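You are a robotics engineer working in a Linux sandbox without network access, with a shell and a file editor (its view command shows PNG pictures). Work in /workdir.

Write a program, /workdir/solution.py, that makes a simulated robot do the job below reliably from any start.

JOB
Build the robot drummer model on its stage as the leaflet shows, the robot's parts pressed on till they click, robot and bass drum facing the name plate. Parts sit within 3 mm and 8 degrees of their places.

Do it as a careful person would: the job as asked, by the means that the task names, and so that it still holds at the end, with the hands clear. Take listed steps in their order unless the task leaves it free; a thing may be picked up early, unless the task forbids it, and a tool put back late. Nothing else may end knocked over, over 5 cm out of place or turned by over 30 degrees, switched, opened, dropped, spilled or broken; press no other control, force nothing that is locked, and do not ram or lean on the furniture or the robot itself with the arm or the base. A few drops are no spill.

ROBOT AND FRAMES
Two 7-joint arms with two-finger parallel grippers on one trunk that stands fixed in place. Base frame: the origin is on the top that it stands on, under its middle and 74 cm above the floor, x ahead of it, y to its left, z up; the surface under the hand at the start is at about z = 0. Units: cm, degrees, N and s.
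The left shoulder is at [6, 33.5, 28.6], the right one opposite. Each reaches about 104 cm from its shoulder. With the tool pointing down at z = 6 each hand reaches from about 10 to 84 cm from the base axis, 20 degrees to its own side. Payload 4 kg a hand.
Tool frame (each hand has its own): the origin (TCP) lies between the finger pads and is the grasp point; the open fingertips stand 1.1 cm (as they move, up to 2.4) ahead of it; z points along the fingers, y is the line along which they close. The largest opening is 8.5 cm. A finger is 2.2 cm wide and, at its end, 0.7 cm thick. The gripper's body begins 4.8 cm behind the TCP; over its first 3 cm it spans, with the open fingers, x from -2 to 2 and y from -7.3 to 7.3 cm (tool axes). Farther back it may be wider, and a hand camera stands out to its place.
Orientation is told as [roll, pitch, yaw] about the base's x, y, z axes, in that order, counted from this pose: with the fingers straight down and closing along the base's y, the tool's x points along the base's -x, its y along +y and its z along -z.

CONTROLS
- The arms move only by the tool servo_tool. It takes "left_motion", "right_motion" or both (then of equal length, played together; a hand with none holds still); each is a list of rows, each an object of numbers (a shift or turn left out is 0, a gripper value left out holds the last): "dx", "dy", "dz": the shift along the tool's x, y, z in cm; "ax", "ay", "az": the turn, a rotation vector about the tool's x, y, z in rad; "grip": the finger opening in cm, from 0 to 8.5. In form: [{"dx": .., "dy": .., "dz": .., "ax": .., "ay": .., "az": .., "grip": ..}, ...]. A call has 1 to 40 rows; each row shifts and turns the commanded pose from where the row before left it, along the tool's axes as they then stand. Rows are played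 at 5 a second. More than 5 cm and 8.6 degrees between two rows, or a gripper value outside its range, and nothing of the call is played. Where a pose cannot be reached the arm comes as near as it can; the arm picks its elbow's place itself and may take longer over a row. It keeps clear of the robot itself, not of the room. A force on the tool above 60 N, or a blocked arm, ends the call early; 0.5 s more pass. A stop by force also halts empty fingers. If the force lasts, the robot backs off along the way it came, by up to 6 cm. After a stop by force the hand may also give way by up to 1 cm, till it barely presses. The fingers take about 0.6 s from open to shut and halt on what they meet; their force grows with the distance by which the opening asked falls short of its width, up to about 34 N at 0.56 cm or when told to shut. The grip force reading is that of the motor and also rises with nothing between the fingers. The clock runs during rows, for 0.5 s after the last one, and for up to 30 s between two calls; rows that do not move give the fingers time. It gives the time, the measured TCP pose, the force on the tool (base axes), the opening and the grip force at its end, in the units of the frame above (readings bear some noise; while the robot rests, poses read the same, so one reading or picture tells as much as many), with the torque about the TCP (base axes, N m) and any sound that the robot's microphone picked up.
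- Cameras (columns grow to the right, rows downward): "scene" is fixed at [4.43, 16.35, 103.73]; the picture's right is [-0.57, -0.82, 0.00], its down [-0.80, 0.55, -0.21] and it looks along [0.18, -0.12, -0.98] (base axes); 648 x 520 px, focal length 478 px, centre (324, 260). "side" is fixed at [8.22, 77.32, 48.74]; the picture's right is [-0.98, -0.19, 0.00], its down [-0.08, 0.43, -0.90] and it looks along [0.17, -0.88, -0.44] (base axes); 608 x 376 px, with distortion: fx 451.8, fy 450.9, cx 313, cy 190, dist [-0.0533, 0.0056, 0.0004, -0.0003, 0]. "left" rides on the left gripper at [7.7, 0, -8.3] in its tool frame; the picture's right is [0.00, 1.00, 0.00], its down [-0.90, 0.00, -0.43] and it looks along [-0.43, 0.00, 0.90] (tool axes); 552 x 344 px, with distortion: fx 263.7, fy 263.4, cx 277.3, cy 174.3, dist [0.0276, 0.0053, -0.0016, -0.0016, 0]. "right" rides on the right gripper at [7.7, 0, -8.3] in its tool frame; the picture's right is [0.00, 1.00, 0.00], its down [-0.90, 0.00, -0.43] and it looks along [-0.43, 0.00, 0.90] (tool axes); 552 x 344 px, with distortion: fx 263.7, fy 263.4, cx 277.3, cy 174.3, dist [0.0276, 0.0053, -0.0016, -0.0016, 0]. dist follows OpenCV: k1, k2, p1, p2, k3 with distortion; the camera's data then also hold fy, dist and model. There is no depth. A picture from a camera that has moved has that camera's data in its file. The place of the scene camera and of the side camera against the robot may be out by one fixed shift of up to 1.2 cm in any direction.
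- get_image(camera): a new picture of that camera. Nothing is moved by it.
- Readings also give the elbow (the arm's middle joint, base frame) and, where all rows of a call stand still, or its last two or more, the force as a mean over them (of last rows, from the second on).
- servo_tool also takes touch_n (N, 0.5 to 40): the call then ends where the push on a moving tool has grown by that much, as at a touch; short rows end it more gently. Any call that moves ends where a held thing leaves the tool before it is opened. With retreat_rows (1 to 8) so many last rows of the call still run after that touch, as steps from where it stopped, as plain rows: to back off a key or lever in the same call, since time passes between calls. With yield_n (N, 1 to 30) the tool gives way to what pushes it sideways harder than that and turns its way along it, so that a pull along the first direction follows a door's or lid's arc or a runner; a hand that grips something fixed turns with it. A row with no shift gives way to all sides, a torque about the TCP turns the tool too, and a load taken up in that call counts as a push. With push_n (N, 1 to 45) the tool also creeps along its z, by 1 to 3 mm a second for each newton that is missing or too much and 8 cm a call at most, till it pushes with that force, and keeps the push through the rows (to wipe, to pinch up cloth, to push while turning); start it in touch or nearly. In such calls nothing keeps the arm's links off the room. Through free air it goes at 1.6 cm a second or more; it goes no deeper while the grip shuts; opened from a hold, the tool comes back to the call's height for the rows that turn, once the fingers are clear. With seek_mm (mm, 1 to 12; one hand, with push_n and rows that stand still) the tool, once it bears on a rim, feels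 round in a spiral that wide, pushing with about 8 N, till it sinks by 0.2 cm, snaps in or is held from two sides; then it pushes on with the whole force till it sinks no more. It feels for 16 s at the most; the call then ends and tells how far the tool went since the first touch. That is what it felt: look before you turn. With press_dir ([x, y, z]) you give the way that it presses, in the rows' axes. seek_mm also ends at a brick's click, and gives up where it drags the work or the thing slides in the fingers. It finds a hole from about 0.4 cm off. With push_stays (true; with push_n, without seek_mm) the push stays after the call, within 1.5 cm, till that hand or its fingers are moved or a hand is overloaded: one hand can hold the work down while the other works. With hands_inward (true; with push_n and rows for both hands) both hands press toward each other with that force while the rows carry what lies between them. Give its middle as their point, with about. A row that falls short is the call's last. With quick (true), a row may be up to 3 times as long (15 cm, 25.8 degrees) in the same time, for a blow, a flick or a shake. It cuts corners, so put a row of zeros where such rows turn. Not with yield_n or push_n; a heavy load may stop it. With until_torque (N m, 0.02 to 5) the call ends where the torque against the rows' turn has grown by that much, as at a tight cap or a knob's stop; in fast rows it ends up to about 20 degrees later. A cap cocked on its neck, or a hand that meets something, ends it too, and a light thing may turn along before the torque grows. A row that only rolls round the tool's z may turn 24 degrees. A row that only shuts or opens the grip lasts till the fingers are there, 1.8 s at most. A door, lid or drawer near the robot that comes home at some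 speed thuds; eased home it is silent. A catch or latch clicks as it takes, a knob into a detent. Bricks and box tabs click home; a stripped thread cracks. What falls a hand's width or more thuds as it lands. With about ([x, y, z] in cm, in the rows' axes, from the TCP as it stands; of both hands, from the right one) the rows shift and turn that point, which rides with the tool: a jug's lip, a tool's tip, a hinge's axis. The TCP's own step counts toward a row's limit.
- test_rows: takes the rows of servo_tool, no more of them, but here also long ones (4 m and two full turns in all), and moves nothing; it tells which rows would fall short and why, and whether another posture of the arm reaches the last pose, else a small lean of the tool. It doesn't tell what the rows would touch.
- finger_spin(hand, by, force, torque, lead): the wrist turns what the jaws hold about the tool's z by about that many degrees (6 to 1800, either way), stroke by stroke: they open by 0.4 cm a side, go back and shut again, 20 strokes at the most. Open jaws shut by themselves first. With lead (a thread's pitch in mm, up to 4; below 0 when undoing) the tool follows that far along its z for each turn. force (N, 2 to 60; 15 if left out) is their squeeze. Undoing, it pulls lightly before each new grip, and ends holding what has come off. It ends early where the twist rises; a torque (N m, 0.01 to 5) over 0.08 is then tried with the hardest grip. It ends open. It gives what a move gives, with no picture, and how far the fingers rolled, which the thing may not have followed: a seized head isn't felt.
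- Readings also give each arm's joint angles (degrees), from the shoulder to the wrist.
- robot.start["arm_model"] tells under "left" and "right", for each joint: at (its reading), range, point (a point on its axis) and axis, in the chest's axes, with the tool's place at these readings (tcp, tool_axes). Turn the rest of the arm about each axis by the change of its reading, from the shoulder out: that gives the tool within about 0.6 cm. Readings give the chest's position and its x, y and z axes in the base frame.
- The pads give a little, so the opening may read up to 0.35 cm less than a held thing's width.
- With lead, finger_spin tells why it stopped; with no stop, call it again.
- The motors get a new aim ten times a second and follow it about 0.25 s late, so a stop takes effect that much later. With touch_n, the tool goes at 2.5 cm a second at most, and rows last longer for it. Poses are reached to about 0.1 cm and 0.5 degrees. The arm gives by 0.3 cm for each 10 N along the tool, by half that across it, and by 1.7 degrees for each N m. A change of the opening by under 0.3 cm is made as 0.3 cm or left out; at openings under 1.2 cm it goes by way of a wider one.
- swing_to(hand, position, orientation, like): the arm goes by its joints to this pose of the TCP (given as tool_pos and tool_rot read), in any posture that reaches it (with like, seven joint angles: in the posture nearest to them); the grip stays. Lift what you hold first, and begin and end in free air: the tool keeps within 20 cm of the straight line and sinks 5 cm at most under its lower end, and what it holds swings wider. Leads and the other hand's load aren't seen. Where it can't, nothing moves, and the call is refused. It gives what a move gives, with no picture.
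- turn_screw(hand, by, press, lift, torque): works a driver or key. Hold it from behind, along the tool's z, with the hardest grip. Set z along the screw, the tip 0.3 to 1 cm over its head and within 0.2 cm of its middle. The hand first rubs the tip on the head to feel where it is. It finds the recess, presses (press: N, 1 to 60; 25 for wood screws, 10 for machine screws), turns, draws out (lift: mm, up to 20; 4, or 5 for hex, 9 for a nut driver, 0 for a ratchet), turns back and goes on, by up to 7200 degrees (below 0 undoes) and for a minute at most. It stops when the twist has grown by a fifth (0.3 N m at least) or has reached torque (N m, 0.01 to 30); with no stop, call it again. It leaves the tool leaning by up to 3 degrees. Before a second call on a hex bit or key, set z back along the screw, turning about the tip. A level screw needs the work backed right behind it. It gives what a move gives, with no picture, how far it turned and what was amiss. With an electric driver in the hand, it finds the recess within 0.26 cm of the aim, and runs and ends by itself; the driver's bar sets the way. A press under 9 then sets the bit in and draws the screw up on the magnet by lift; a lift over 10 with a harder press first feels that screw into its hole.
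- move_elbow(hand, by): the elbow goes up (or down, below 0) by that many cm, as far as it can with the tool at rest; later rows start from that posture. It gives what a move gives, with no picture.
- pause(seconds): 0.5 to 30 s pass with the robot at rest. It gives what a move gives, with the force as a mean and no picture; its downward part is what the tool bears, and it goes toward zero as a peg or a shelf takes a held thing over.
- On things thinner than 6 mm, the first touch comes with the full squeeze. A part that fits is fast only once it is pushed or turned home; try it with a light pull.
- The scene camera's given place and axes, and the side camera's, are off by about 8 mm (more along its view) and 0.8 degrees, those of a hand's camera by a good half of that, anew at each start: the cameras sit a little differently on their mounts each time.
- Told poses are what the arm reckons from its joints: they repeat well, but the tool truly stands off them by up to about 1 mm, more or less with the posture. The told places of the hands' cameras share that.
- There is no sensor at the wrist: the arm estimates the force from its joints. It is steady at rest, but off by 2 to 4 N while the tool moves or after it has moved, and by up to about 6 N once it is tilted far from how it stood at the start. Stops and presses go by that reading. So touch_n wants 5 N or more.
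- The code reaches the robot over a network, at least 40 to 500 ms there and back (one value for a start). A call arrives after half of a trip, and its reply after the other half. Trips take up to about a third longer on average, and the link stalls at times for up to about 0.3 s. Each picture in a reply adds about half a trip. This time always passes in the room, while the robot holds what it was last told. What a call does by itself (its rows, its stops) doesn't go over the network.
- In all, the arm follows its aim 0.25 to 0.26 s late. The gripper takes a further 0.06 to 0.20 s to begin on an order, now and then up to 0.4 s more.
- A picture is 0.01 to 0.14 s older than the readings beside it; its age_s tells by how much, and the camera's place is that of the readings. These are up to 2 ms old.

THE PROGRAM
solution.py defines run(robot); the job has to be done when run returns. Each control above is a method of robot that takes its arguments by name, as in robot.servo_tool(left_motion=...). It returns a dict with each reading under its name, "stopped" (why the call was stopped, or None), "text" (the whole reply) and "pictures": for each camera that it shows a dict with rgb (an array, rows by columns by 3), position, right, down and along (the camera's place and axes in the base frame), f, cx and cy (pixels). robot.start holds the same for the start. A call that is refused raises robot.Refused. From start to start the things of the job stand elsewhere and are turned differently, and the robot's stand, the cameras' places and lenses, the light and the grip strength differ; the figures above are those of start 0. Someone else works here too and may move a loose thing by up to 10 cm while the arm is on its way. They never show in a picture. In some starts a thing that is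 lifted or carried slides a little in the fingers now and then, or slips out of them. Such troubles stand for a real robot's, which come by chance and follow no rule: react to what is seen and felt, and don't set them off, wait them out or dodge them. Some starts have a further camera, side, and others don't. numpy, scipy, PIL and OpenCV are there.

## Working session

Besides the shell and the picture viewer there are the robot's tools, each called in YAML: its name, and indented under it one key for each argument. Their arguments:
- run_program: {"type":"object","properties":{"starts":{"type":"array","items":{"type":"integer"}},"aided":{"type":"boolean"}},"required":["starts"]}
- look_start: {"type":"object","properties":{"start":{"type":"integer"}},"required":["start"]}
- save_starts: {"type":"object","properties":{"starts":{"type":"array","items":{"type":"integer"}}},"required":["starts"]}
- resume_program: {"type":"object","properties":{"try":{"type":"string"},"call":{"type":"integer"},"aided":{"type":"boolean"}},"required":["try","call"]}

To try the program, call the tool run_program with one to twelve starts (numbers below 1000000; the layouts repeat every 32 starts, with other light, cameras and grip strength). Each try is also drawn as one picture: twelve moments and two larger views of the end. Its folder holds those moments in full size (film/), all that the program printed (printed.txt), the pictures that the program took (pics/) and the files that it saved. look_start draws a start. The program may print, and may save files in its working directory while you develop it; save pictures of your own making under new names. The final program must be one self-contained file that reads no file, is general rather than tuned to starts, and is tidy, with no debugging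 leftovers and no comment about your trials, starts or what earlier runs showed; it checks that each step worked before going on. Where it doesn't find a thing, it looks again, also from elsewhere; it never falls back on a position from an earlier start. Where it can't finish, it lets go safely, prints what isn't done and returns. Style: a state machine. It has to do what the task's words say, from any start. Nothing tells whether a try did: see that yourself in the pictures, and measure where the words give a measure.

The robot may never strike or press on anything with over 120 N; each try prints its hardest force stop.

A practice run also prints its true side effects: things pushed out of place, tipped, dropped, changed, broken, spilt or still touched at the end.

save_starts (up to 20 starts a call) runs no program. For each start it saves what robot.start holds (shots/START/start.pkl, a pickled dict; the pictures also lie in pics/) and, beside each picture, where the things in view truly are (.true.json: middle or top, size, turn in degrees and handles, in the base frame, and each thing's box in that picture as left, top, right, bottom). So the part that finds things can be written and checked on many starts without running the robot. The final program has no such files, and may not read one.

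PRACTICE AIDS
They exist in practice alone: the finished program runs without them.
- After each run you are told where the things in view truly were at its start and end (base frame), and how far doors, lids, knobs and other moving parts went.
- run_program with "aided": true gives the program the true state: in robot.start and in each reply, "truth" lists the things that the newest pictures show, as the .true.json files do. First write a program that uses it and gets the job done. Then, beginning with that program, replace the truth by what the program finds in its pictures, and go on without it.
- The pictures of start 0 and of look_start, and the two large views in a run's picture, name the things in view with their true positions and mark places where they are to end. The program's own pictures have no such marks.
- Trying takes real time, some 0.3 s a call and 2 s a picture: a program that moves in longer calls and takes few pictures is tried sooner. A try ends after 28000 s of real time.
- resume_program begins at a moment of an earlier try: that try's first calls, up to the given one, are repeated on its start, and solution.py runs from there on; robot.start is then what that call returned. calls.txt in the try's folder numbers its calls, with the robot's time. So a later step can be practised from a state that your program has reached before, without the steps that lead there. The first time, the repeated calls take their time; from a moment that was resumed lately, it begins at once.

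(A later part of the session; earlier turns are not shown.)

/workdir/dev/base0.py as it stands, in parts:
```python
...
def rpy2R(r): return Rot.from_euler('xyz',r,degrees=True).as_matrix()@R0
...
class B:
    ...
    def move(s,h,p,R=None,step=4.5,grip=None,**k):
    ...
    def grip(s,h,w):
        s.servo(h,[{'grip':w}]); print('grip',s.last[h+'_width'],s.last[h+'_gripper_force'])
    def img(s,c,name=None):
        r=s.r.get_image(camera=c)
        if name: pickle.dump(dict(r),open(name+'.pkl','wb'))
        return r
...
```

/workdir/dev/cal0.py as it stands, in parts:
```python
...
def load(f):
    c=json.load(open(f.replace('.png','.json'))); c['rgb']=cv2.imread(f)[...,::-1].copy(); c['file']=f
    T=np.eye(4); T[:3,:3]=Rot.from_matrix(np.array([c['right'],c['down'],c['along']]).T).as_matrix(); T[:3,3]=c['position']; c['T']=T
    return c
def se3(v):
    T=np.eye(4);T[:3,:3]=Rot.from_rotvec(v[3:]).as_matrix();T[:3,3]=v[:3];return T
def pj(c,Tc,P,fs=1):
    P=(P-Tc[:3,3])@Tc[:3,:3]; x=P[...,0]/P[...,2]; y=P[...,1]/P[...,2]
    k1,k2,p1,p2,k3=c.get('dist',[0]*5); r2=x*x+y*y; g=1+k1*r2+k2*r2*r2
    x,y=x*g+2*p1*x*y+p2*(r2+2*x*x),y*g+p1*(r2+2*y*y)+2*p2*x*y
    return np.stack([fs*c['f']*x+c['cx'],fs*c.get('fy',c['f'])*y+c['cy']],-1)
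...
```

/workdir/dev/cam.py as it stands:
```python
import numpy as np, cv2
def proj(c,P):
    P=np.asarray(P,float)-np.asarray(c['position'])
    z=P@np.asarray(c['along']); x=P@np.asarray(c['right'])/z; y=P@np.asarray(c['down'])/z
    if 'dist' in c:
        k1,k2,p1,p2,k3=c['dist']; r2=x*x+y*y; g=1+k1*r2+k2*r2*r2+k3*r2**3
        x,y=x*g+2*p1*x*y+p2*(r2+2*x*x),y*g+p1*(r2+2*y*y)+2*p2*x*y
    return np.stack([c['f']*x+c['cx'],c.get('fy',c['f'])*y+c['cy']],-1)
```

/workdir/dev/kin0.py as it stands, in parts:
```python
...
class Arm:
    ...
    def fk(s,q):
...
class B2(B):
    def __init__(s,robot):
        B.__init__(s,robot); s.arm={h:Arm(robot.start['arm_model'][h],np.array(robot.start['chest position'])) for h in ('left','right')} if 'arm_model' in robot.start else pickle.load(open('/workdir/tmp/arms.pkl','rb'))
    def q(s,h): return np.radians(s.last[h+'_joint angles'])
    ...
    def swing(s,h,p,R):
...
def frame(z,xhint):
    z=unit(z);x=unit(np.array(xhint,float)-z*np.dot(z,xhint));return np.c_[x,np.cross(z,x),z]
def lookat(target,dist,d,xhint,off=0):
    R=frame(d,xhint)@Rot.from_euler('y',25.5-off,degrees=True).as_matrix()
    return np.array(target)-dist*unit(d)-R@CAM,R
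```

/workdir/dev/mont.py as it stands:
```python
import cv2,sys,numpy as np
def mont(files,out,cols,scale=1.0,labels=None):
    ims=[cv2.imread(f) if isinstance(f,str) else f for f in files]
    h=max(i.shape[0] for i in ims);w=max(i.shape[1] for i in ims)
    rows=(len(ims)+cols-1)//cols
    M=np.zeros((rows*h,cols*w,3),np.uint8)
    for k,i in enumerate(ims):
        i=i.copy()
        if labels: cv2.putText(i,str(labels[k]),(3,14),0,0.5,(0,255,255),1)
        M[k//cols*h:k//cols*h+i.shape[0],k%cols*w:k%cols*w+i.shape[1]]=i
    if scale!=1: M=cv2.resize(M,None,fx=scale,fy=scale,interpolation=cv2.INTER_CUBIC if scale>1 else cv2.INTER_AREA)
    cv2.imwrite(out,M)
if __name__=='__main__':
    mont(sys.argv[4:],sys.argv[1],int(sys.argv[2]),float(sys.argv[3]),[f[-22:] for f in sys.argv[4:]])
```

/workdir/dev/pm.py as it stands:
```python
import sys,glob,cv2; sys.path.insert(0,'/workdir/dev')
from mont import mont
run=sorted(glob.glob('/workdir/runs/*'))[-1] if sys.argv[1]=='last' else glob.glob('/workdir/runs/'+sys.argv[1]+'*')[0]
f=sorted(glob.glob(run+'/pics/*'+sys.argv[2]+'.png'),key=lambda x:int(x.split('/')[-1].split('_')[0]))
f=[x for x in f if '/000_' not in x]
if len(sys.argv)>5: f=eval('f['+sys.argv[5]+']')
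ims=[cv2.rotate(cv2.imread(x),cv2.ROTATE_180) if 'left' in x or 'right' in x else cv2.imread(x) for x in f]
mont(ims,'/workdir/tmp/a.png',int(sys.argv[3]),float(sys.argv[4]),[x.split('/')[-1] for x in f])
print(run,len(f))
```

View /workdir/tmp/a.png

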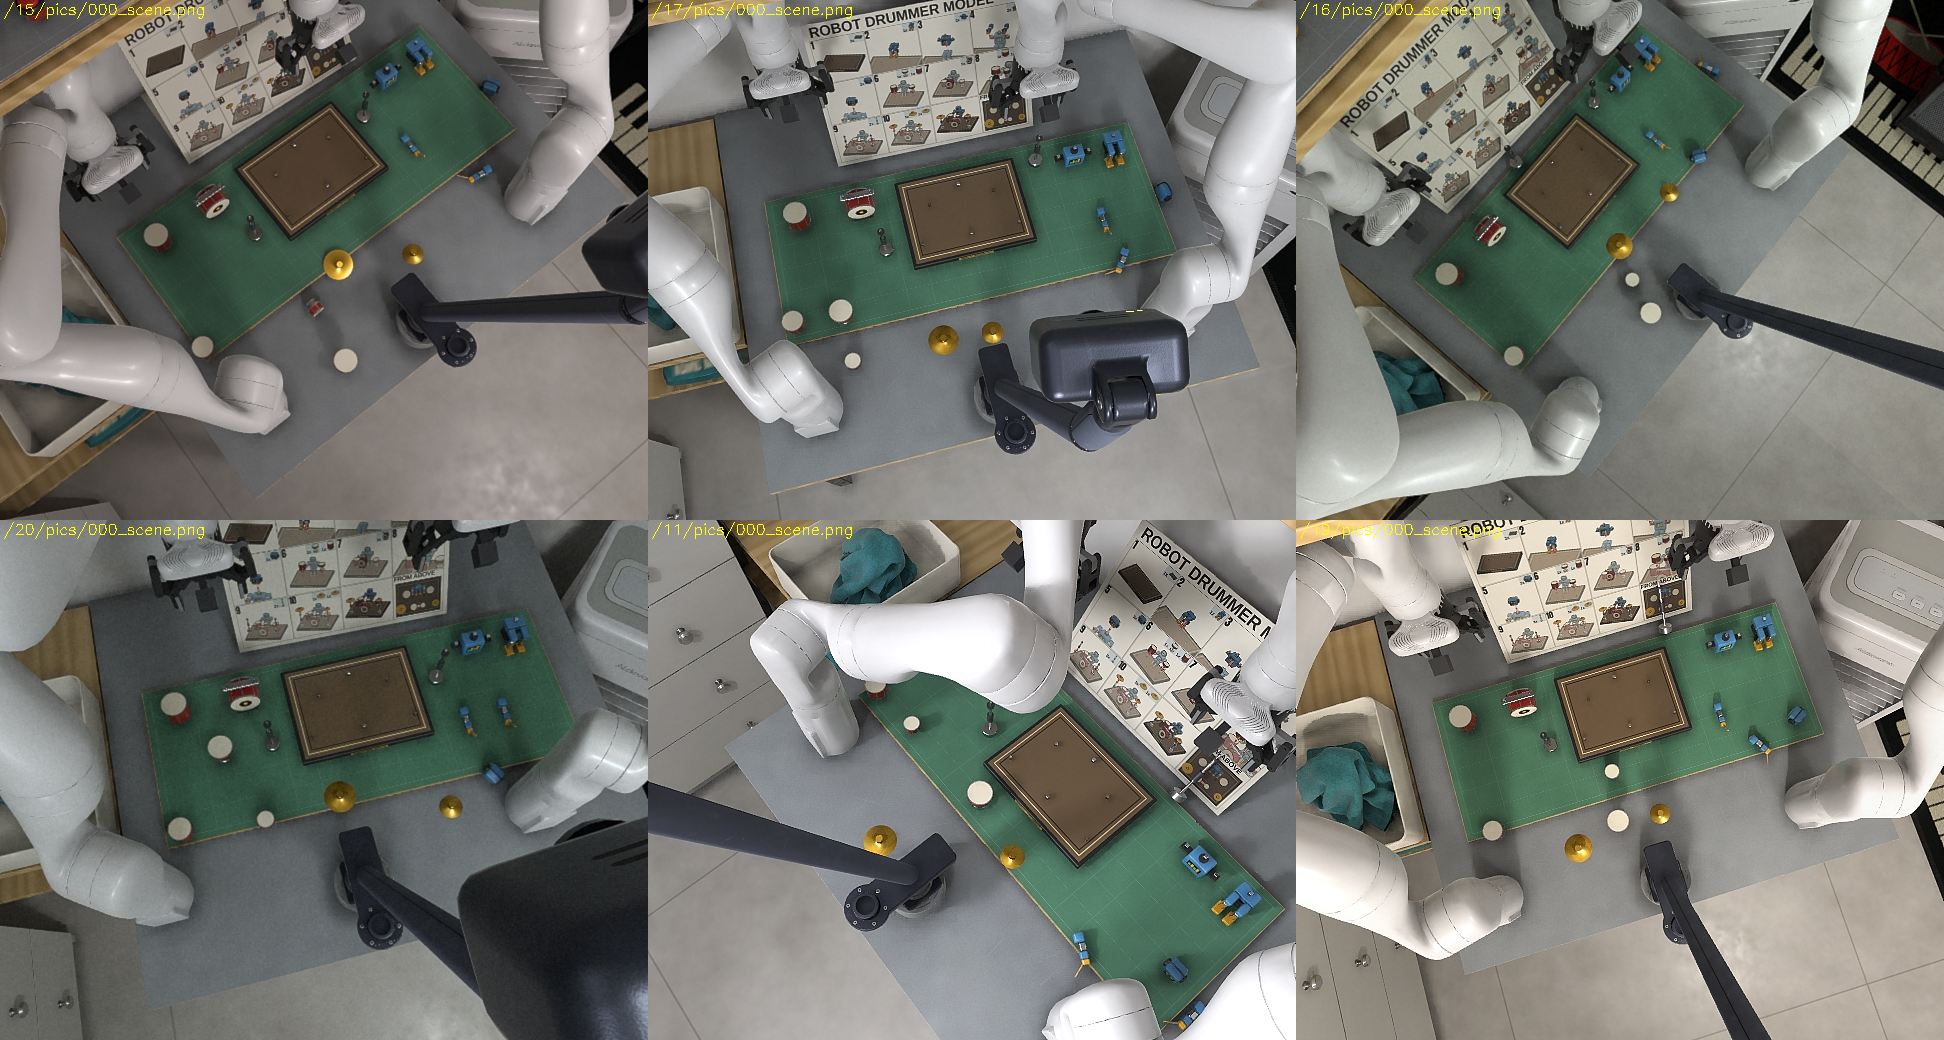

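run_program:
  starts: [14]

```text
start 14: the program ran to its end; ended at 58 s after 33 calls; force stops 0; side effects: none; picture: runs/008_start14/film.png
truly, at the start (base frame, cm): model stage middle [37.3, -2.5, 2.2], turned -90.0 degrees; model bass drum middle [42.8, 17.5, 5.3], turned -90.0 degrees; small model tom middle [13.8, 4.0, 1.4], turned -123.0 degrees; large model tom middle [24.5, 40.6, 2.0], turned 179.0 degrees; model floor tom middle [43.3, 30.0, 3.5], turned -90.0 degrees; model snare drum middle [33.3, 23.5, 3.4], turned -90.0 degrees; model cymbal stand middle [33.3, 14.5, 6.3], turned -90.0 degrees; large model cymbal middle [20.6, 21.5, 1.7], turned 56.0 degrees; model cymbal stand middle [45.3, -19.5, 6.3], turned -90.0 degrees; small model cymbal middle [13.1, -7.0, 0.8], turned 16.0 degrees; seated robot legs middle [43.4, -35.5, 3.7], turned -90.0 degrees; robot torso middle [43.8, -27.0, 3.6], turned -90.0 degrees; robot arm middle [28.2, -21.5, 2.4], turned -90.0 degrees; robot arm middle [28.2, -29.0, 2.4], turned -90.0 degrees; robot head middle [21.0, -29.3, 2.2], turned -10.0 degrees; drummer leaflet middle [63.3, -4.4, 13.3], turned -89.0 degrees
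truly, at the end (base frame, cm): model stage middle [37.3, -2.5, 2.2], turned -90.0 degrees; model bass drum middle [42.8, 17.5, 5.3], turned -90.0 degrees; small model tom middle [13.8, 4.0, 1.4], turned -123.0 degrees; large model tom middle [24.5, 40.6, 2.0], turned 179.0 degrees; model floor tom middle [43.3, 30.0, 3.5], turned -90.0 degrees; model snare drum middle [33.3, 23.5, 3.4], turned -90.0 degrees; model cymbal stand middle [33.3, 14.5, 6.3], turned -90.0 degrees; large model cymbal middle [20.6, 21.5, 1.7], turned 56.0 degrees; model cymbal stand middle [45.3, -19.5, 6.3], turned -90.0 degrees; small model cymbal middle [13.1, -7.0, 0.8], turned 16.0 degrees; seated robot legs middle [43.4, -35.5, 3.7], turned -90.0 degrees; robot torso middle [43.8, -27.0, 3.6], turned -90.0 degrees; robot arm middle [28.2, -21.5, 2.4], turned -90.0 degrees; robot arm middle [28.2, -29.0, 2.4], turned -90.0 degrees; robot head middle [21.0, -29.3, 2.2], turned -10.0 degrees; green project board middle [34.3, -2.5, 0.5], turned -90.0 degrees
0.3, 0.5, 0.5] w 8.53 J [-12.3, 3.5, -29.8, 118.9, 44.3, 19.5, 126.0]
left t 8.4 [60 25 40] err [-0.05  0.02  0.03] aerr 0.43 F [-0.8, -1.0, -0.7] w 8.53 J [-6.5, 13.7, -29.4, 137.0, 153.7, 58.9, 19.6]
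left t 10.7 [60 25 48] err [-0.04  0.04 -0.01] aerr 0.20 F [-1.0, 1.0, 0.4] w 8.53 J [-3.7, 26.1, -27.7, 138.3, 164.2, 96.4, 17.3]
left t 13.9 [55  5 45] err [ 2.9  12.08  1.89] aerr 25.80 F [-0.9, -0.4, -0.9] w 8.53 J [-22.0, 32.5, -55.7, 139.8, 175.3, 90.4, 29.6]
left t 17.9 [55 25 32] err [0.01 0.03 0.01] aerr 0.54 F [0.1, 0.2, 1.1] w 8.53 J [-50.5, 12.8, -76.5, 118.5, 66.8, 29.6, 107.3]
left t 20.2 [40 24 25] err [ 0.01 -0.09  0.13] aerr 0.20 F [-0.4, 1.3, 1.8] w 8.53 J [-40.7, 31.7, -82.9, 105.2, 32.9, 73.4, 128.3]
right t 22.5 [ 55 -25  32] err [-0.04  0.07  0.05] aerr 0.31 F [-1.9, 0.1, -0.4] w 8.53 J [-23.3, 4.4, -41.9, 118.7, 48.3, 20.6, 122.6]
right t 25.7 [ 60 -25  40] err [0.07 0.01 0.05] aerr 0.50 F [-3.6, -0.1, -1.2] w 8.53 J [-15.1, 15.8, -40.2, 136.5, 151.6, 60.7, 23.1]
right t 28.1 [ 60 -25  48] err [-0.09 -0.07 -0.03] aerr 0.32 F [-4.5, 0.0, -0.2] w 8.53 J [-9.1, 28.0, -35.2, 138.2, 164.6, 97.9, 21.3]
right t 30.6 [55 -5 45] err [  3.1  -12.7    1.83] aerr 26.75 F [-5.4, -0.2, -0.9] w 8.53 J [-17.6, 29.2, -47.8, 140.0, 175.1, 90.1, 24.8]
right t 35.0 [ 55 -25  32] err [ 0.07 -0.01  0.  ] aerr 0.30 F [-2.0, -0.8, -0.3] w 8.53 J [-47.0, 9.7, -69.7, 118.5, 60.8, 25.4, 112.3]
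right t 37.1 [ 40 -24  25] err [-0.03  0.03  0.08] aerr 0.30 F [1.2, 0.0, -0.2] w 8.53 J [-40.9, 29.5, -80.6, 105.6, 30.8, 71.5, 131.3]
left t 40.4 [40 24 25] err [-0.05 -0.11 -0.11] aerr 1.70 F [-0.2, 0.8, 0.8] w 8.53 J [-25.2, 74.1, -126.0, 105.8, 61.5, 117.5, 175.3]
left t 42.5 [40 10 25] err [-0.01  0.06  0.01] aerr 0.10 F [-0.5, 1.8, 0.0] w 8.53 J [-25.7, 92.4, -136.3, 115.6, 73.0, 92.2, 174.5]
right t 44.8 [ 35 -12  22] err [ 0.06  0.01 -0.09] aerr 0.40 F [0.1, -1.4, 0.2] w 8.53 J [-14.2, 29.4, -71.9, 107.8, 31.0, 66.0, 110.9]
grip 0.0 30.3
right t 51.0 [ 35 -12  22] err [ 0.02 -0.01 -0.02] aerr 0.37 F [1.0, -0.4, 0.2] w 0.0 J [-0.5, 18.4, -46.4, 108.3, 15.6, 59.8, 37.3]
right t 54.2 [ 45 -30  22] err [ 0.02  0.04 -0.09] aerr 0.25 F [-0.3, 0.6, -0.6] w 0.0 J [-27.2, 22.3, -42.6, 102.7, 16.8, 61.7, 68.7]
left t 55.8 [40  5 22] err [-0.17  4.43  2.65] aerr 78.57 F [0.3, 1.3, 0.5] w 8.53 J [-7.9, 100.3, -154.8, 112.8, 78.9, 117.3, 175.5]
left t 56.9 [30  5 25] err [ 9.67  4.4  -0.36] aerr 72.09 F [0.5, 1.3, 0.7] w 8.53 J [-7.9, 100.2, -154.6, 113.1, 78.8, 117.2, 175.1]
```

```bash
cd /workdir; python3 dev/pm.py last '' 4 0.9
```

```text
/workdir/runs/008_start14 11
```

View /workdir/tmp/a.png

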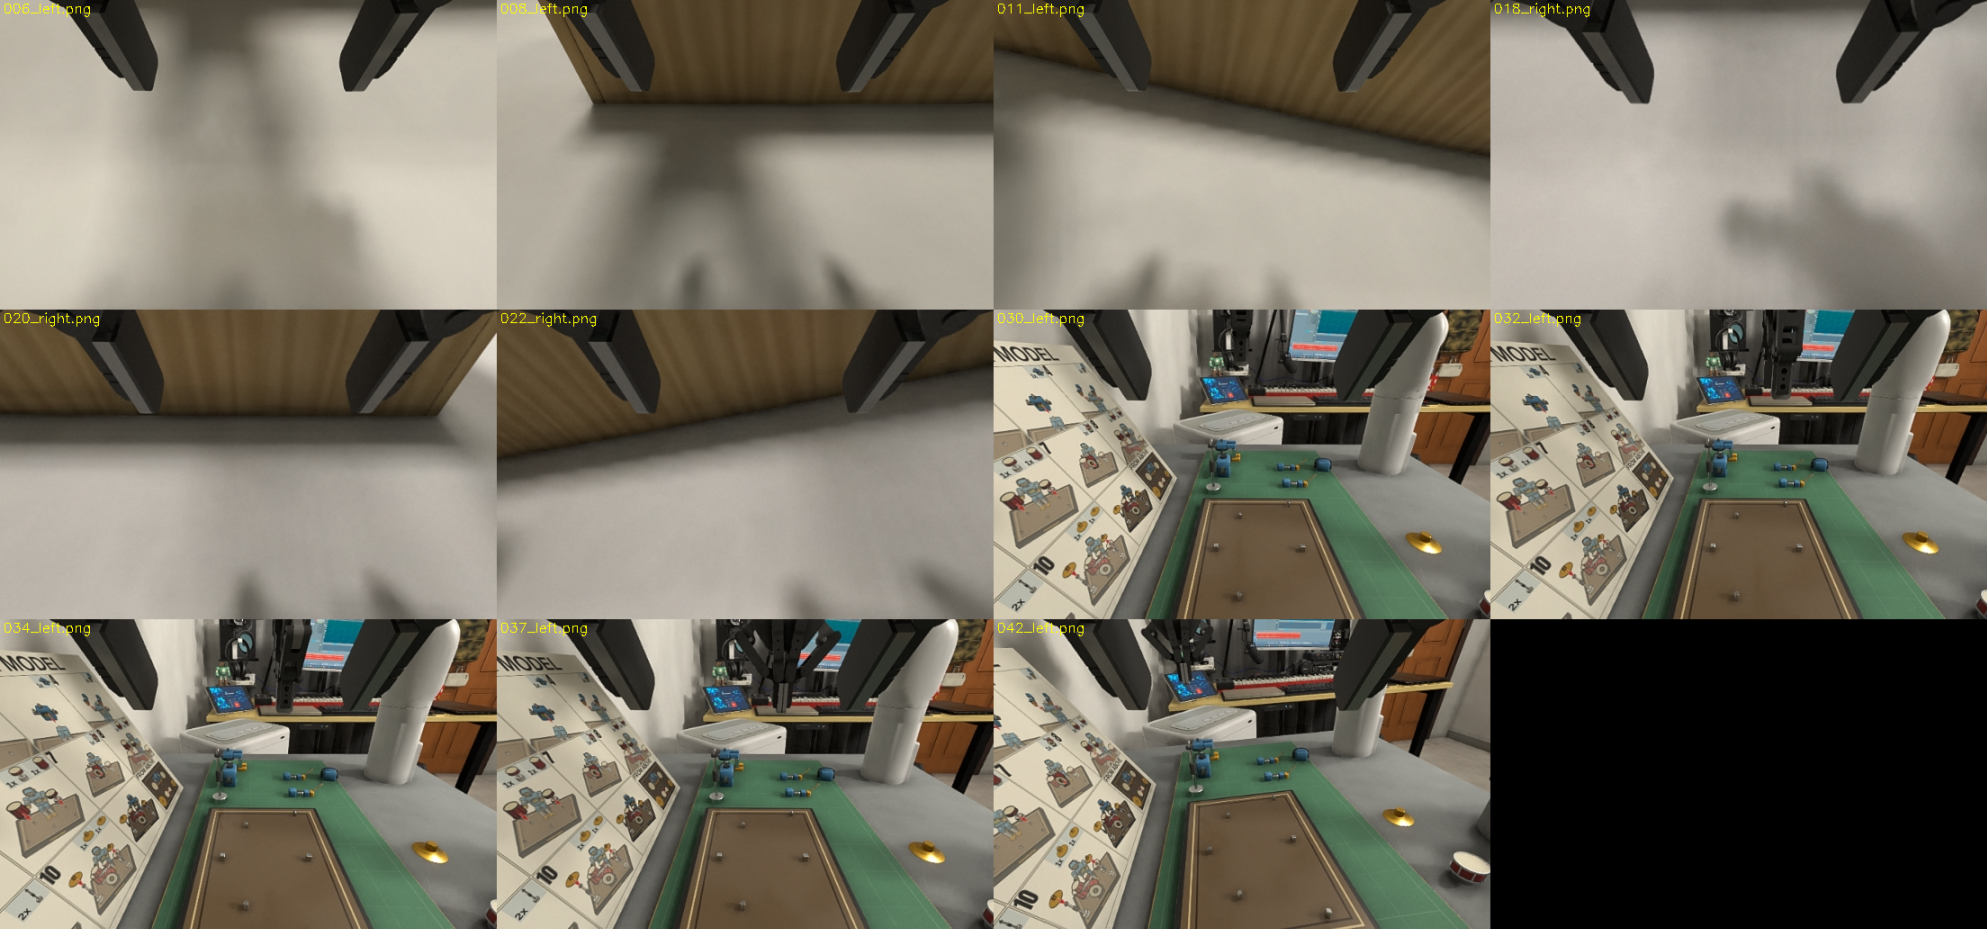

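```bash
cd /workdir; python3 - <<'E'
import sys,pickle,cv2,numpy as np; sys.path.insert(0,'dev')
exec(open('dev/base0.py').read()+open('dev/kin0.py').read())
from cal0 import *
from cam import proj
from mont import mont
d=pickle.load(open('shots/14/start.pkl','rb'))
A={h:Arm(d['arm_model'][h],np.array(d['chest position'])) for h in ('left','right')}
for q in ([1.1,6.0,-10.0,99.6,-13.1,73.8,94.6],[12.4,7.5,-15.7,96.1,-14.3,68.8,66.4],[5.8,3.9,-12.9,99.8,-16.6,72.4,76.7],[-10.6,3.1,-5.6,102.9,-23.2,78.4,99.2],[-46.5,113.9,-82.4,130.5,136.5,-5.1,152.4]):
    print(A['left'].fk(np.radians(q))[1][0,[3,4,5]].round(1).tolist())
def ray(c,u,v): 
    return np.array(c['position']),np.array(c['along'])+np.array(c['right'])*(u-c['cx'])/c['f']+np.array(c['down'])*(v-c['cy'])/c['f']
def S(s): return pickle.load(open(f'shots/{s}/start.pkl','rb'))['pictures']['scene']
# shelf lower front edge
for s,u,v in ((0,0,93),(0,118,0),(15,0,115),(15,140,0),(16,0,190),(16,165,0)):
    o,r=ray(S(s),u,v); print(s,[(o+r*(z-o[2])/r[2]).round(1).tolist() for z in (66,68,70)])
for f,u,v in (('008_left',108,115),('020_right',486,118)):
    c=load(f'runs/008_start14/pics/{f}.png');o,r=ray(c,551-u,343-v);print([(o+r*(z-o[2])/r[2]).round(1).tolist() for z in (66,68,70)])
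ims=[]
for s,z in ((17,0),(15,0),(1,0),(3,0)):
    c=S(s);Y,X=np.meshgrid(np.arange(90,-80,-.2),np.arange(85,-25,-.2))
    uv=proj(c,np.stack([X,Y,X*0+z],-1)).astype(np.float32)
    im=cv2.remap(c['rgb'][...,::-1].copy(),uv[...,0],uv[...,1],cv2.INTER_CUBIC)
    for x in range(-20,85,10): cv2.line(im,(0,(85-x)*5),(850,(85-x)*5),(0,255,255),1);cv2.putText(im,str(x),(0,(85-x)*5),0,.4,(0,0,255))
    for y in range(-70,90,10): cv2.line(im,((90-y)*5,0),((90-y)*5,550),(0,255,255),1);cv2.putText(im,str(y),((90-y)*5,545),0,.4,(0,0,255))
    ims.append(im)
mont(ims,'tmp/a.png',2,1)
E
```

```text
[[10.3, 33.5, 70.4], [29.9, 28.9, 64.9], [39.9, 26.9, 62.1]]
[[11.3, 32.4, 70.3], [28.9, 22.2, 65.6], [37.9, 17.3, 63.1]]
[[8.8, 33.3, 70.6], [27.7, 26.1, 65.7], [37.5, 22.8, 63.2]]
[[8.1, 33.9, 70.6], [28.1, 35.0, 64.9], [38.3, 35.9, 62.0]]
[[31.9, 61.8, 12.1], [34.4, 41.6, 16.3], [35.6, 31.2, 18.1]]
0 [[39.7, 26.5, 66.0], [37.8, 26.0, 68.0], [35.9, 25.4, 70.0]]
0 [[42.1, 13.4, 66.0], [40.1, 13.5, 68.0], [38.1, 13.7, 70.0]]
15 [[41.0, 33.8, 66.0], [39.5, 33.6, 68.0], [38.1, 33.5, 70.0]]
15 [[43.7, 13.7, 66.0], [42.1, 14.1, 68.0], [40.6, 14.5, 70.0]]
16 [[39.8, 24.2, 66.0], [38.4, 23.7, 68.0], [37.0, 23.2, 70.0]]
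16 [[40.9, 1.8, 66.0], [39.4, 2.4, 68.0], [37.9, 3.0, 70.0]]
[[72.9, 45.7, 66.0], [74.2, 47.2, 68.0], [75.4, 48.7, 70.0]]
[[73.3, -51.8, 66.0], [74.6, -53.7, 68.0], [75.9, -55.6, 70.0]]
```

View /workdir/tmp/a.png

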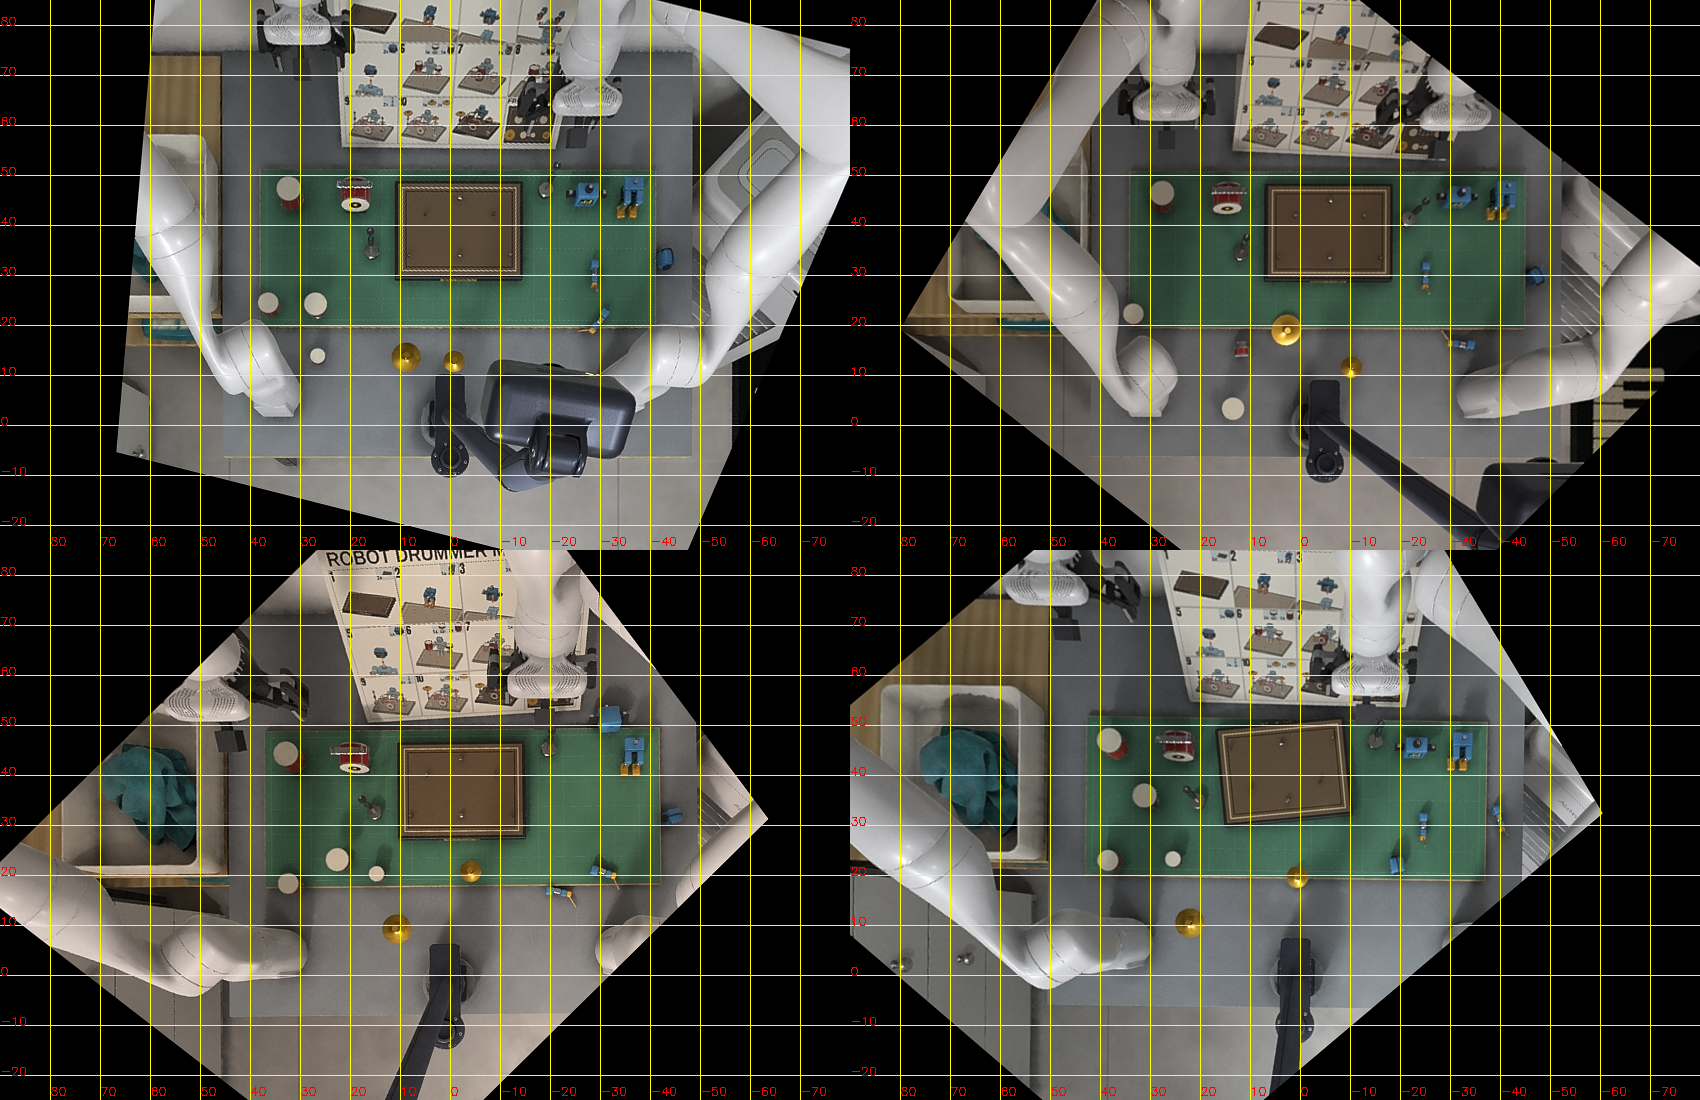

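```bash
cd /workdir; cat > dev/ortho.py <<'E'
import sys; sys.path.insert(0,'/workdir/dev')
from cal0 import *
from mont import mont
def ortho(c,Tc,O,ex,ey,w,h,ppc=60,grid=1):
    U,V=np.meshgrid((np.arange(int(w*ppc))/ppc-w/2),(h/2-np.arange(int(h*ppc))/ppc))
    P=np.array(O)+U[...,None]*np.array(ex)+V[...,None]*np.array(ey)
    uv=pj(c,Tc,P).astype(np.float32)
    im=cv2.remap(c['rgb'][...,::-1].copy(),uv[...,0],uv[...,1],cv2.INTER_CUBIC)
    im=(255*(im/255.)**.75).astype(np.uint8)
    if grid:
        for a in np.arange(-int(w/2/grid),int(w/2/grid)+1)*grid:
            for b in np.arange(-int(h/2/grid),int(h/2/grid)+1)*grid:
                cv2.circle(im,(int((a+w/2)*ppc),int((h/2-b)*ppc)),2 if a or b else 4,(255,0,255),-1)
    return im
E
python3 - <<'E'
import sys; sys.path.insert(0,'dev')
from ortho import *
x=pickle.load(open('tmp/cal14.pkl','rb'))['right']
S=se3(np.r_[x[6:9],0,0,-np.pi/2+x[11]])
V=[load(f) for f in sorted(glob.glob('runs/006_start14/pics/*_right.png'))[1:9]]
ims=[]
for p in ((0,6),(-7,3),(7,3),(0,-5),(-10,-5),(10,-5)):
    for k in (0,1,2,3,5,7):
        c=V[k];ims.append(ortho(c,c['T']@se3(x[:6]),(S@np.r_[p,0.9,1])[:3],S[:3,0],S[:3,1],2.4,2.4,70,.5))
mont(ims,'tmp/a.png',12,1)
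E
```

```text
(no output)
```

View /workdir/tmp/a.png

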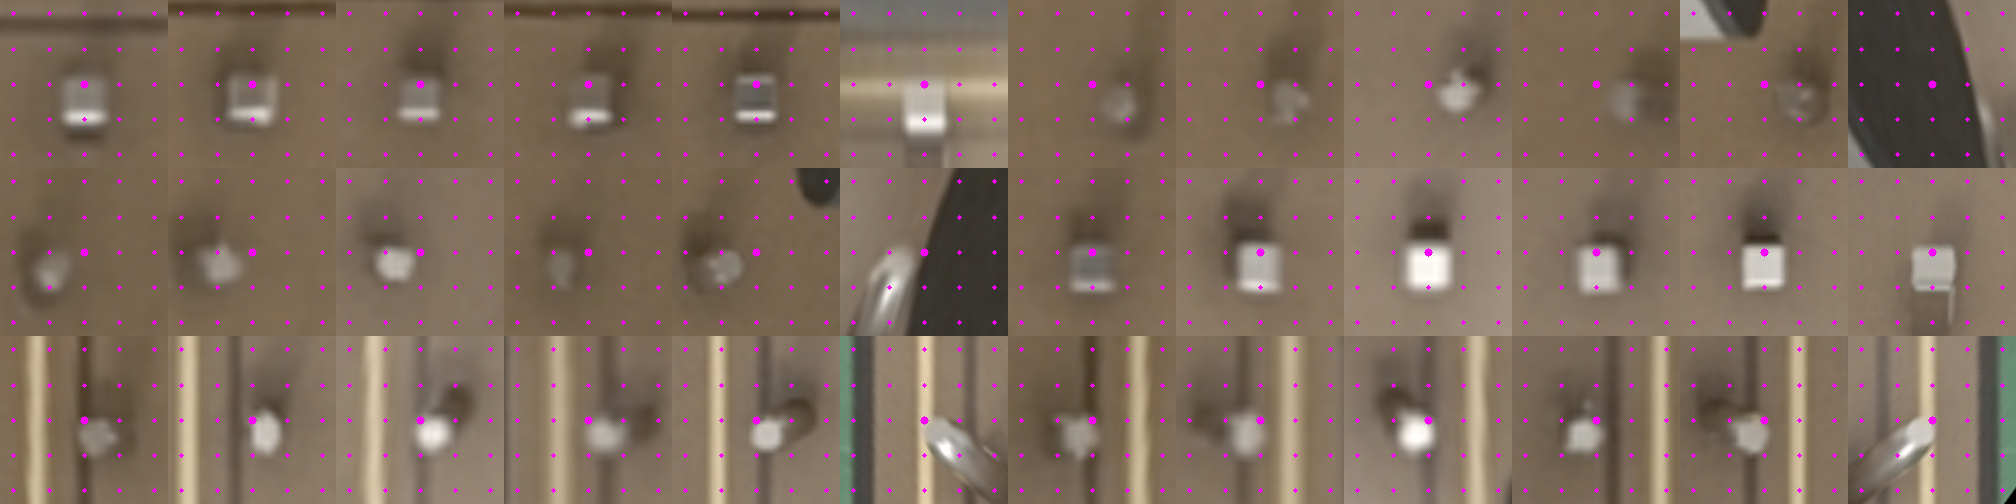

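```bash
cd /workdir; cat dev/base0.py dev/kin0.py > solution.py; cat >> solution.py <<'E'
def run(robot):
    b=B2(robot)
    t0=time.time()
    def show(h,g,yaw,w,centre,d=12):
        o='left' if h=='right' else 'right'; sy=1 if h=='right' else -1
        R=rpy2R([0,0,yaw]); g=np.array(g,float)
        b.move(h,[g[0],g[1],22],R); b.move(h,g,R,grip=w); b.grip(h,0); b.move(h,[g[0],g[1],22],R)
        b.img(h)
        # holder leans 40 deg toward the observer, observer leans toward the holder
        P=np.array([40,-sy*3,21.])
        zt=np.array([0,sy*np.sin(.75),-np.cos(.75)])
        c=P+zt*centre
        dirv=np.array([0,-sy*np.cos(.75),-np.sin(.75)])
        p,Ro=lookat(c,d,dirv,[0,sy,-1],12)
        b.move(h,P,frame(zt,[-1,0,0]))
        b.move(o,p,Ro); b.img(o)
        b.move(o,p+[0,sy*8,2],Ro)
        b.move(h,P,frame(zt,[0,-sy,-1]))
        b.move(o,p,Ro); b.img(o)
        b.move(o,p+[0,sy*12,2],Ro)
        b.move(h,P,frame(zt,[-1,0,0]))
        b.move(h,[g[0],g[1],22],R); b.move(h,g+[0,0,.1],R); b.grip(h,w); b.move(h,[g[0],g[1],22],R)
        print('wall',time.time()-t0)
    p,Ro=lookat([40,14,21],12,[0,-.73,-.68],[0,1,-1],12); b.swing('left',p,Ro)
    b.swing('right',[45,-25,22],[0,0,0])
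    show('right',[45.0,-35.5,6.9],0,5.5,3.3)
    b.move('right',[43,-27,22],[0,0,-90])
    show('right',[43.8,-27,6.0],-90,5,2.8)
    show('right',[30.8,-21.5,3.8],0,4,2.2,11)
    show('right',[45.3,-19.5,11.8],0,4,5.5,14)
    b.move('right',[21,-20,22],[0,0,-100]);b.move('right',[21,-20,22],[0,0,-190]);b.move('right',[30,-20,22],[0,0,-100])
    b.move('left',[42,25,22],[0,0,0]);b.grip('right',8.5)
    p,Ro=lookat([40,-14,21],12,[0,.73,-.68],[0,-1,-1],12); b.swing('right',p,Ro)
    b.swing('left',[42,20,22],[0,0,0])
    show('left',[42.8,17.5,7.5],0,8,3,14)
E
```

```text
(no output)
```

run_program:
  starts: [14]

```text
start 14: the program ran to its end; ended at 220 s after 100 calls; force stops 0; side effects: none; picture: runs/009_start14/film.png
truly, at the start (base frame, cm): model stage middle [37.3, -2.5, 2.2], turned -90.0 degrees; model bass drum middle [42.8, 17.5, 5.3], turned -90.0 degrees; small model tom middle [13.8, 4.0, 1.4], turned -123.0 degrees; large model tom middle [24.5, 40.6, 2.0], turned 179.0 degrees; model floor tom middle [43.3, 30.0, 3.5], turned -90.0 degrees; model snare drum middle [33.3, 23.5, 3.4], turned -90.0 degrees; model cymbal stand middle [33.3, 14.5, 6.3], turned -90.0 degrees; large model cymbal middle [20.6, 21.5, 1.7], turned 56.0 degrees; model cymbal stand middle [45.3, -19.5, 6.3], turned -90.0 degrees; small model cymbal middle [13.1, -7.0, 0.8], turned 16.0 degrees; seated robot legs middle [43.4, -35.5, 3.7], turned -90.0 degrees; robot torso middle [43.8, -27.0, 3.6], turned -90.0 degrees; robot arm middle [28.2, -21.5, 2.4], turned -90.0 degrees; robot arm middle [28.2, -29.0, 2.4], turned -90.0 degrees; robot head middle [21.0, -29.3, 2.2], turned -10.0 degrees; drummer leaflet middle [63.3, -4.4,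 13.3], turned -89.0 degrees
truly, at the end (base frame, cm): model stage middle [37.3, -2.5, 2.2], turned -90.0 degrees; model bass drum middle [42.7, 17.4, 5.3], turned -90.0 degrees; small model tom middle [13.8, 4.0, 1.4], turned -123.0 degrees; large model tom middle [24.5, 40.6, 2.0], turned 179.0 degrees; model floor tom middle [43.3, 30.0, 3.5], turned -90.0 degrees; model snare drum middle [33.3, 23.5, 3.4], turned -90.0 degrees; model cymbal stand middle [33.3, 14.5, 6.3], turned -90.0 degrees; large model cymbal middle [20.6, 21.5, 1.7], turned 56.0 degrees; model cymbal stand middle [45.1, -19.5, 6.3], turned -90.0 degrees; small model cymbal middle [13.1, -7.0, 0.8], turned 16.0 degrees; seated robot legs middle [35.7, -34.3, 3.7], turned -91.0 degrees; robot torso middle [43.8, -27.0, 3.6], turned -90.0 degrees; robot arm middle [28.4, -21.4, 2.4], turned -90.0 degrees; robot arm middle [28.2, -29.0, 2.4], turned -90.0 degrees; robot head middle [21.0, -29.3, 2.2], turned -10.0 degrees; green project board middle [34.3, -2.5, 0.5], turned -90.0 degrees
6]
right t 153.4 [ 21 -20  22] err [-0.01  0.04  0.13] aerr 0.25 F [1.2, 0.1, -0.3] w 4.01 J [-83.7, 12.3, -129.5, 130.8, 11.0, 57.5, -62.6]
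right t 156.7 [ 30 -20  22] err [0.09 0.05 0.02] aerr 0.37 F [-0.9, -0.3, -0.1] w 4.01 J [-42.6, 18.0, -85.0, 120.8, 20.7, 59.2, 27.3]
left t 160.4 [42 25 22] err [0.05 0.03 0.05] aerr 0.24 F [0.5, -0.1, 0.6] w 8.53 J [51.7, 17.4, 50.2, 108.9, -15.1, 60.4, -175.2]
grip 8.53 0.1
swing right dt 6.2 dq 102 [ 40.  -11.8  26.5] err [-0.02 -0.03 -0.05] aerr 0.07 qerr [-0.  0. -0. -0.  0. -0.  0.] None
swing left dt 17.9 dq 336 [42 20 22] err [ 0.05  0.   -0.05] aerr 0.10 qerr [-0.  0. -0. -0.  0.  0. -0.] None
left t 187.9 [42.8 17.5 22. ] err [-0.04  0.07  0.04] aerr 0.10 F [-0.1, -0.4, 1.9] w 8.53 J [21.7, 17.6, -1.2, 102.4, 0.4, 60.1, 156.9]
left t 189.6 [42.8 17.5  7.5] err [ 0.05 -0.03 -0.01] aerr 0.10 F [-1.2, 1.8, 2.2] w 8.02 J [22.3, 31.9, -0.5, 113.6, 0.5, 34.6, 156.9]
grip 6.53 40.0
left t 194.1 [42.8 17.5 22. ] err [-0.05 -0.12  0.  ] aerr 0.10 F [0.8, 0.0, 1.3] w 6.53 J [20.5, 17.6, -3.0, 102.5, 1.1, 59.8, 156.1]
left t 197.0 [40.  3. 21.] err [0.06 0.07 0.06] aerr 0.22 F [-0.3, 0.5, 1.4] w 6.53 J [-27.3, 34.9, -60.0, 117.8, -21.3, 26.0, 175.3]
right t 198.8 [40.    1.71 25.68] err [0.02 0.1  0.08] aerr 0.10 F [-0.8, 1.8, -0.1] w 8.53 J [22.4, 17.0, -6.3, 106.5, -39.1, 46.7, -93.0]
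right t 200.7 [40.   -6.29 27.68] err [ 0.02 -0.02 -0.  ] aerr 0.31 F [-0.5, 2.4, -0.4] w 8.53 J [12.9, 11.6, -3.1, 109.8, -39.4, 55.3, -84.1]
left t 204.9 [40.  3. 21.] err [-0.12  0.01  0.04] aerr 0.19 F [-0.5, 0.7, 1.1] w 6.53 J [-27.5, 84.7, -114.5, 118.2, 76.7, 65.9, 175.0]
right t 206.2 [40.    1.71 25.68] err [ 0.02 -0.06  0.02] aerr 0.30 F [0.5, 1.3, 0.2] w 8.53 J [22.3, 16.9, -6.4, 106.8, -39.0, 46.4, -93.3]
right t 208.2 [ 40.   -10.29  27.68] err [ 0.03 -0.   -0.08] aerr 0.46 F [0.8, 2.5, 0.8] w 8.53 J [7.9, 10.7, -1.3, 111.2, -39.5, 59.0, -77.5]
left t 212.2 [40.  3. 21.] err [ 0.09  0.07 -0.04] aerr 0.33 F [-0.6, 0.2, 0.3] w 6.53 J [-31.8, 74.9, -104.3, 117.6, 68.5, 52.1, 92.2]
left t 214.3 [42.8 17.5 22. ] err [-0.1   0.02  0.08] aerr 0.36 F [1.4, -0.2, 1.5] w 6.53 J [-24.5, 55.7, -97.1, 101.1, 55.3, 89.4, 101.0]
left t 216.1 [42.8 17.5  7.6] err [-0.01 -0.14 -0.06] aerr 0.22 F [-0.3, -0.9, 3.4] w 6.53 J [-21.3, 67.2, -83.6, 112.0, 70.7, 76.1, 93.1]
grip 7.99 0.1
left t 219.4 [42.8 17.5 22. ] err [0.01 0.05 0.04] aerr 0.37 F [-0.2, 1.0, 1.3] w 7.99 J [-24.7, 55.6, -96.7, 101.0, 55.1, 89.1, 101.5]
wall 194.00994062423706
```

```bash
cd /workdir; python3 dev/pm.py last '' 3 1; grep -E "grip|STOP|refus|no ik" runs/009*/printed.txt
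```

```text
/workdir/runs/009_start14 15
grip 0.0 32.1
grip 5.58 0.0
grip 2.79 40.0
grip 5.0 0.0
grip 1.53 39.7
grip 4.01 0.0
grip 1.36 39.5
grip 4.01 0.0
grip 8.53 0.1
grip 6.53 40.0
grip 7.99 0.1
```

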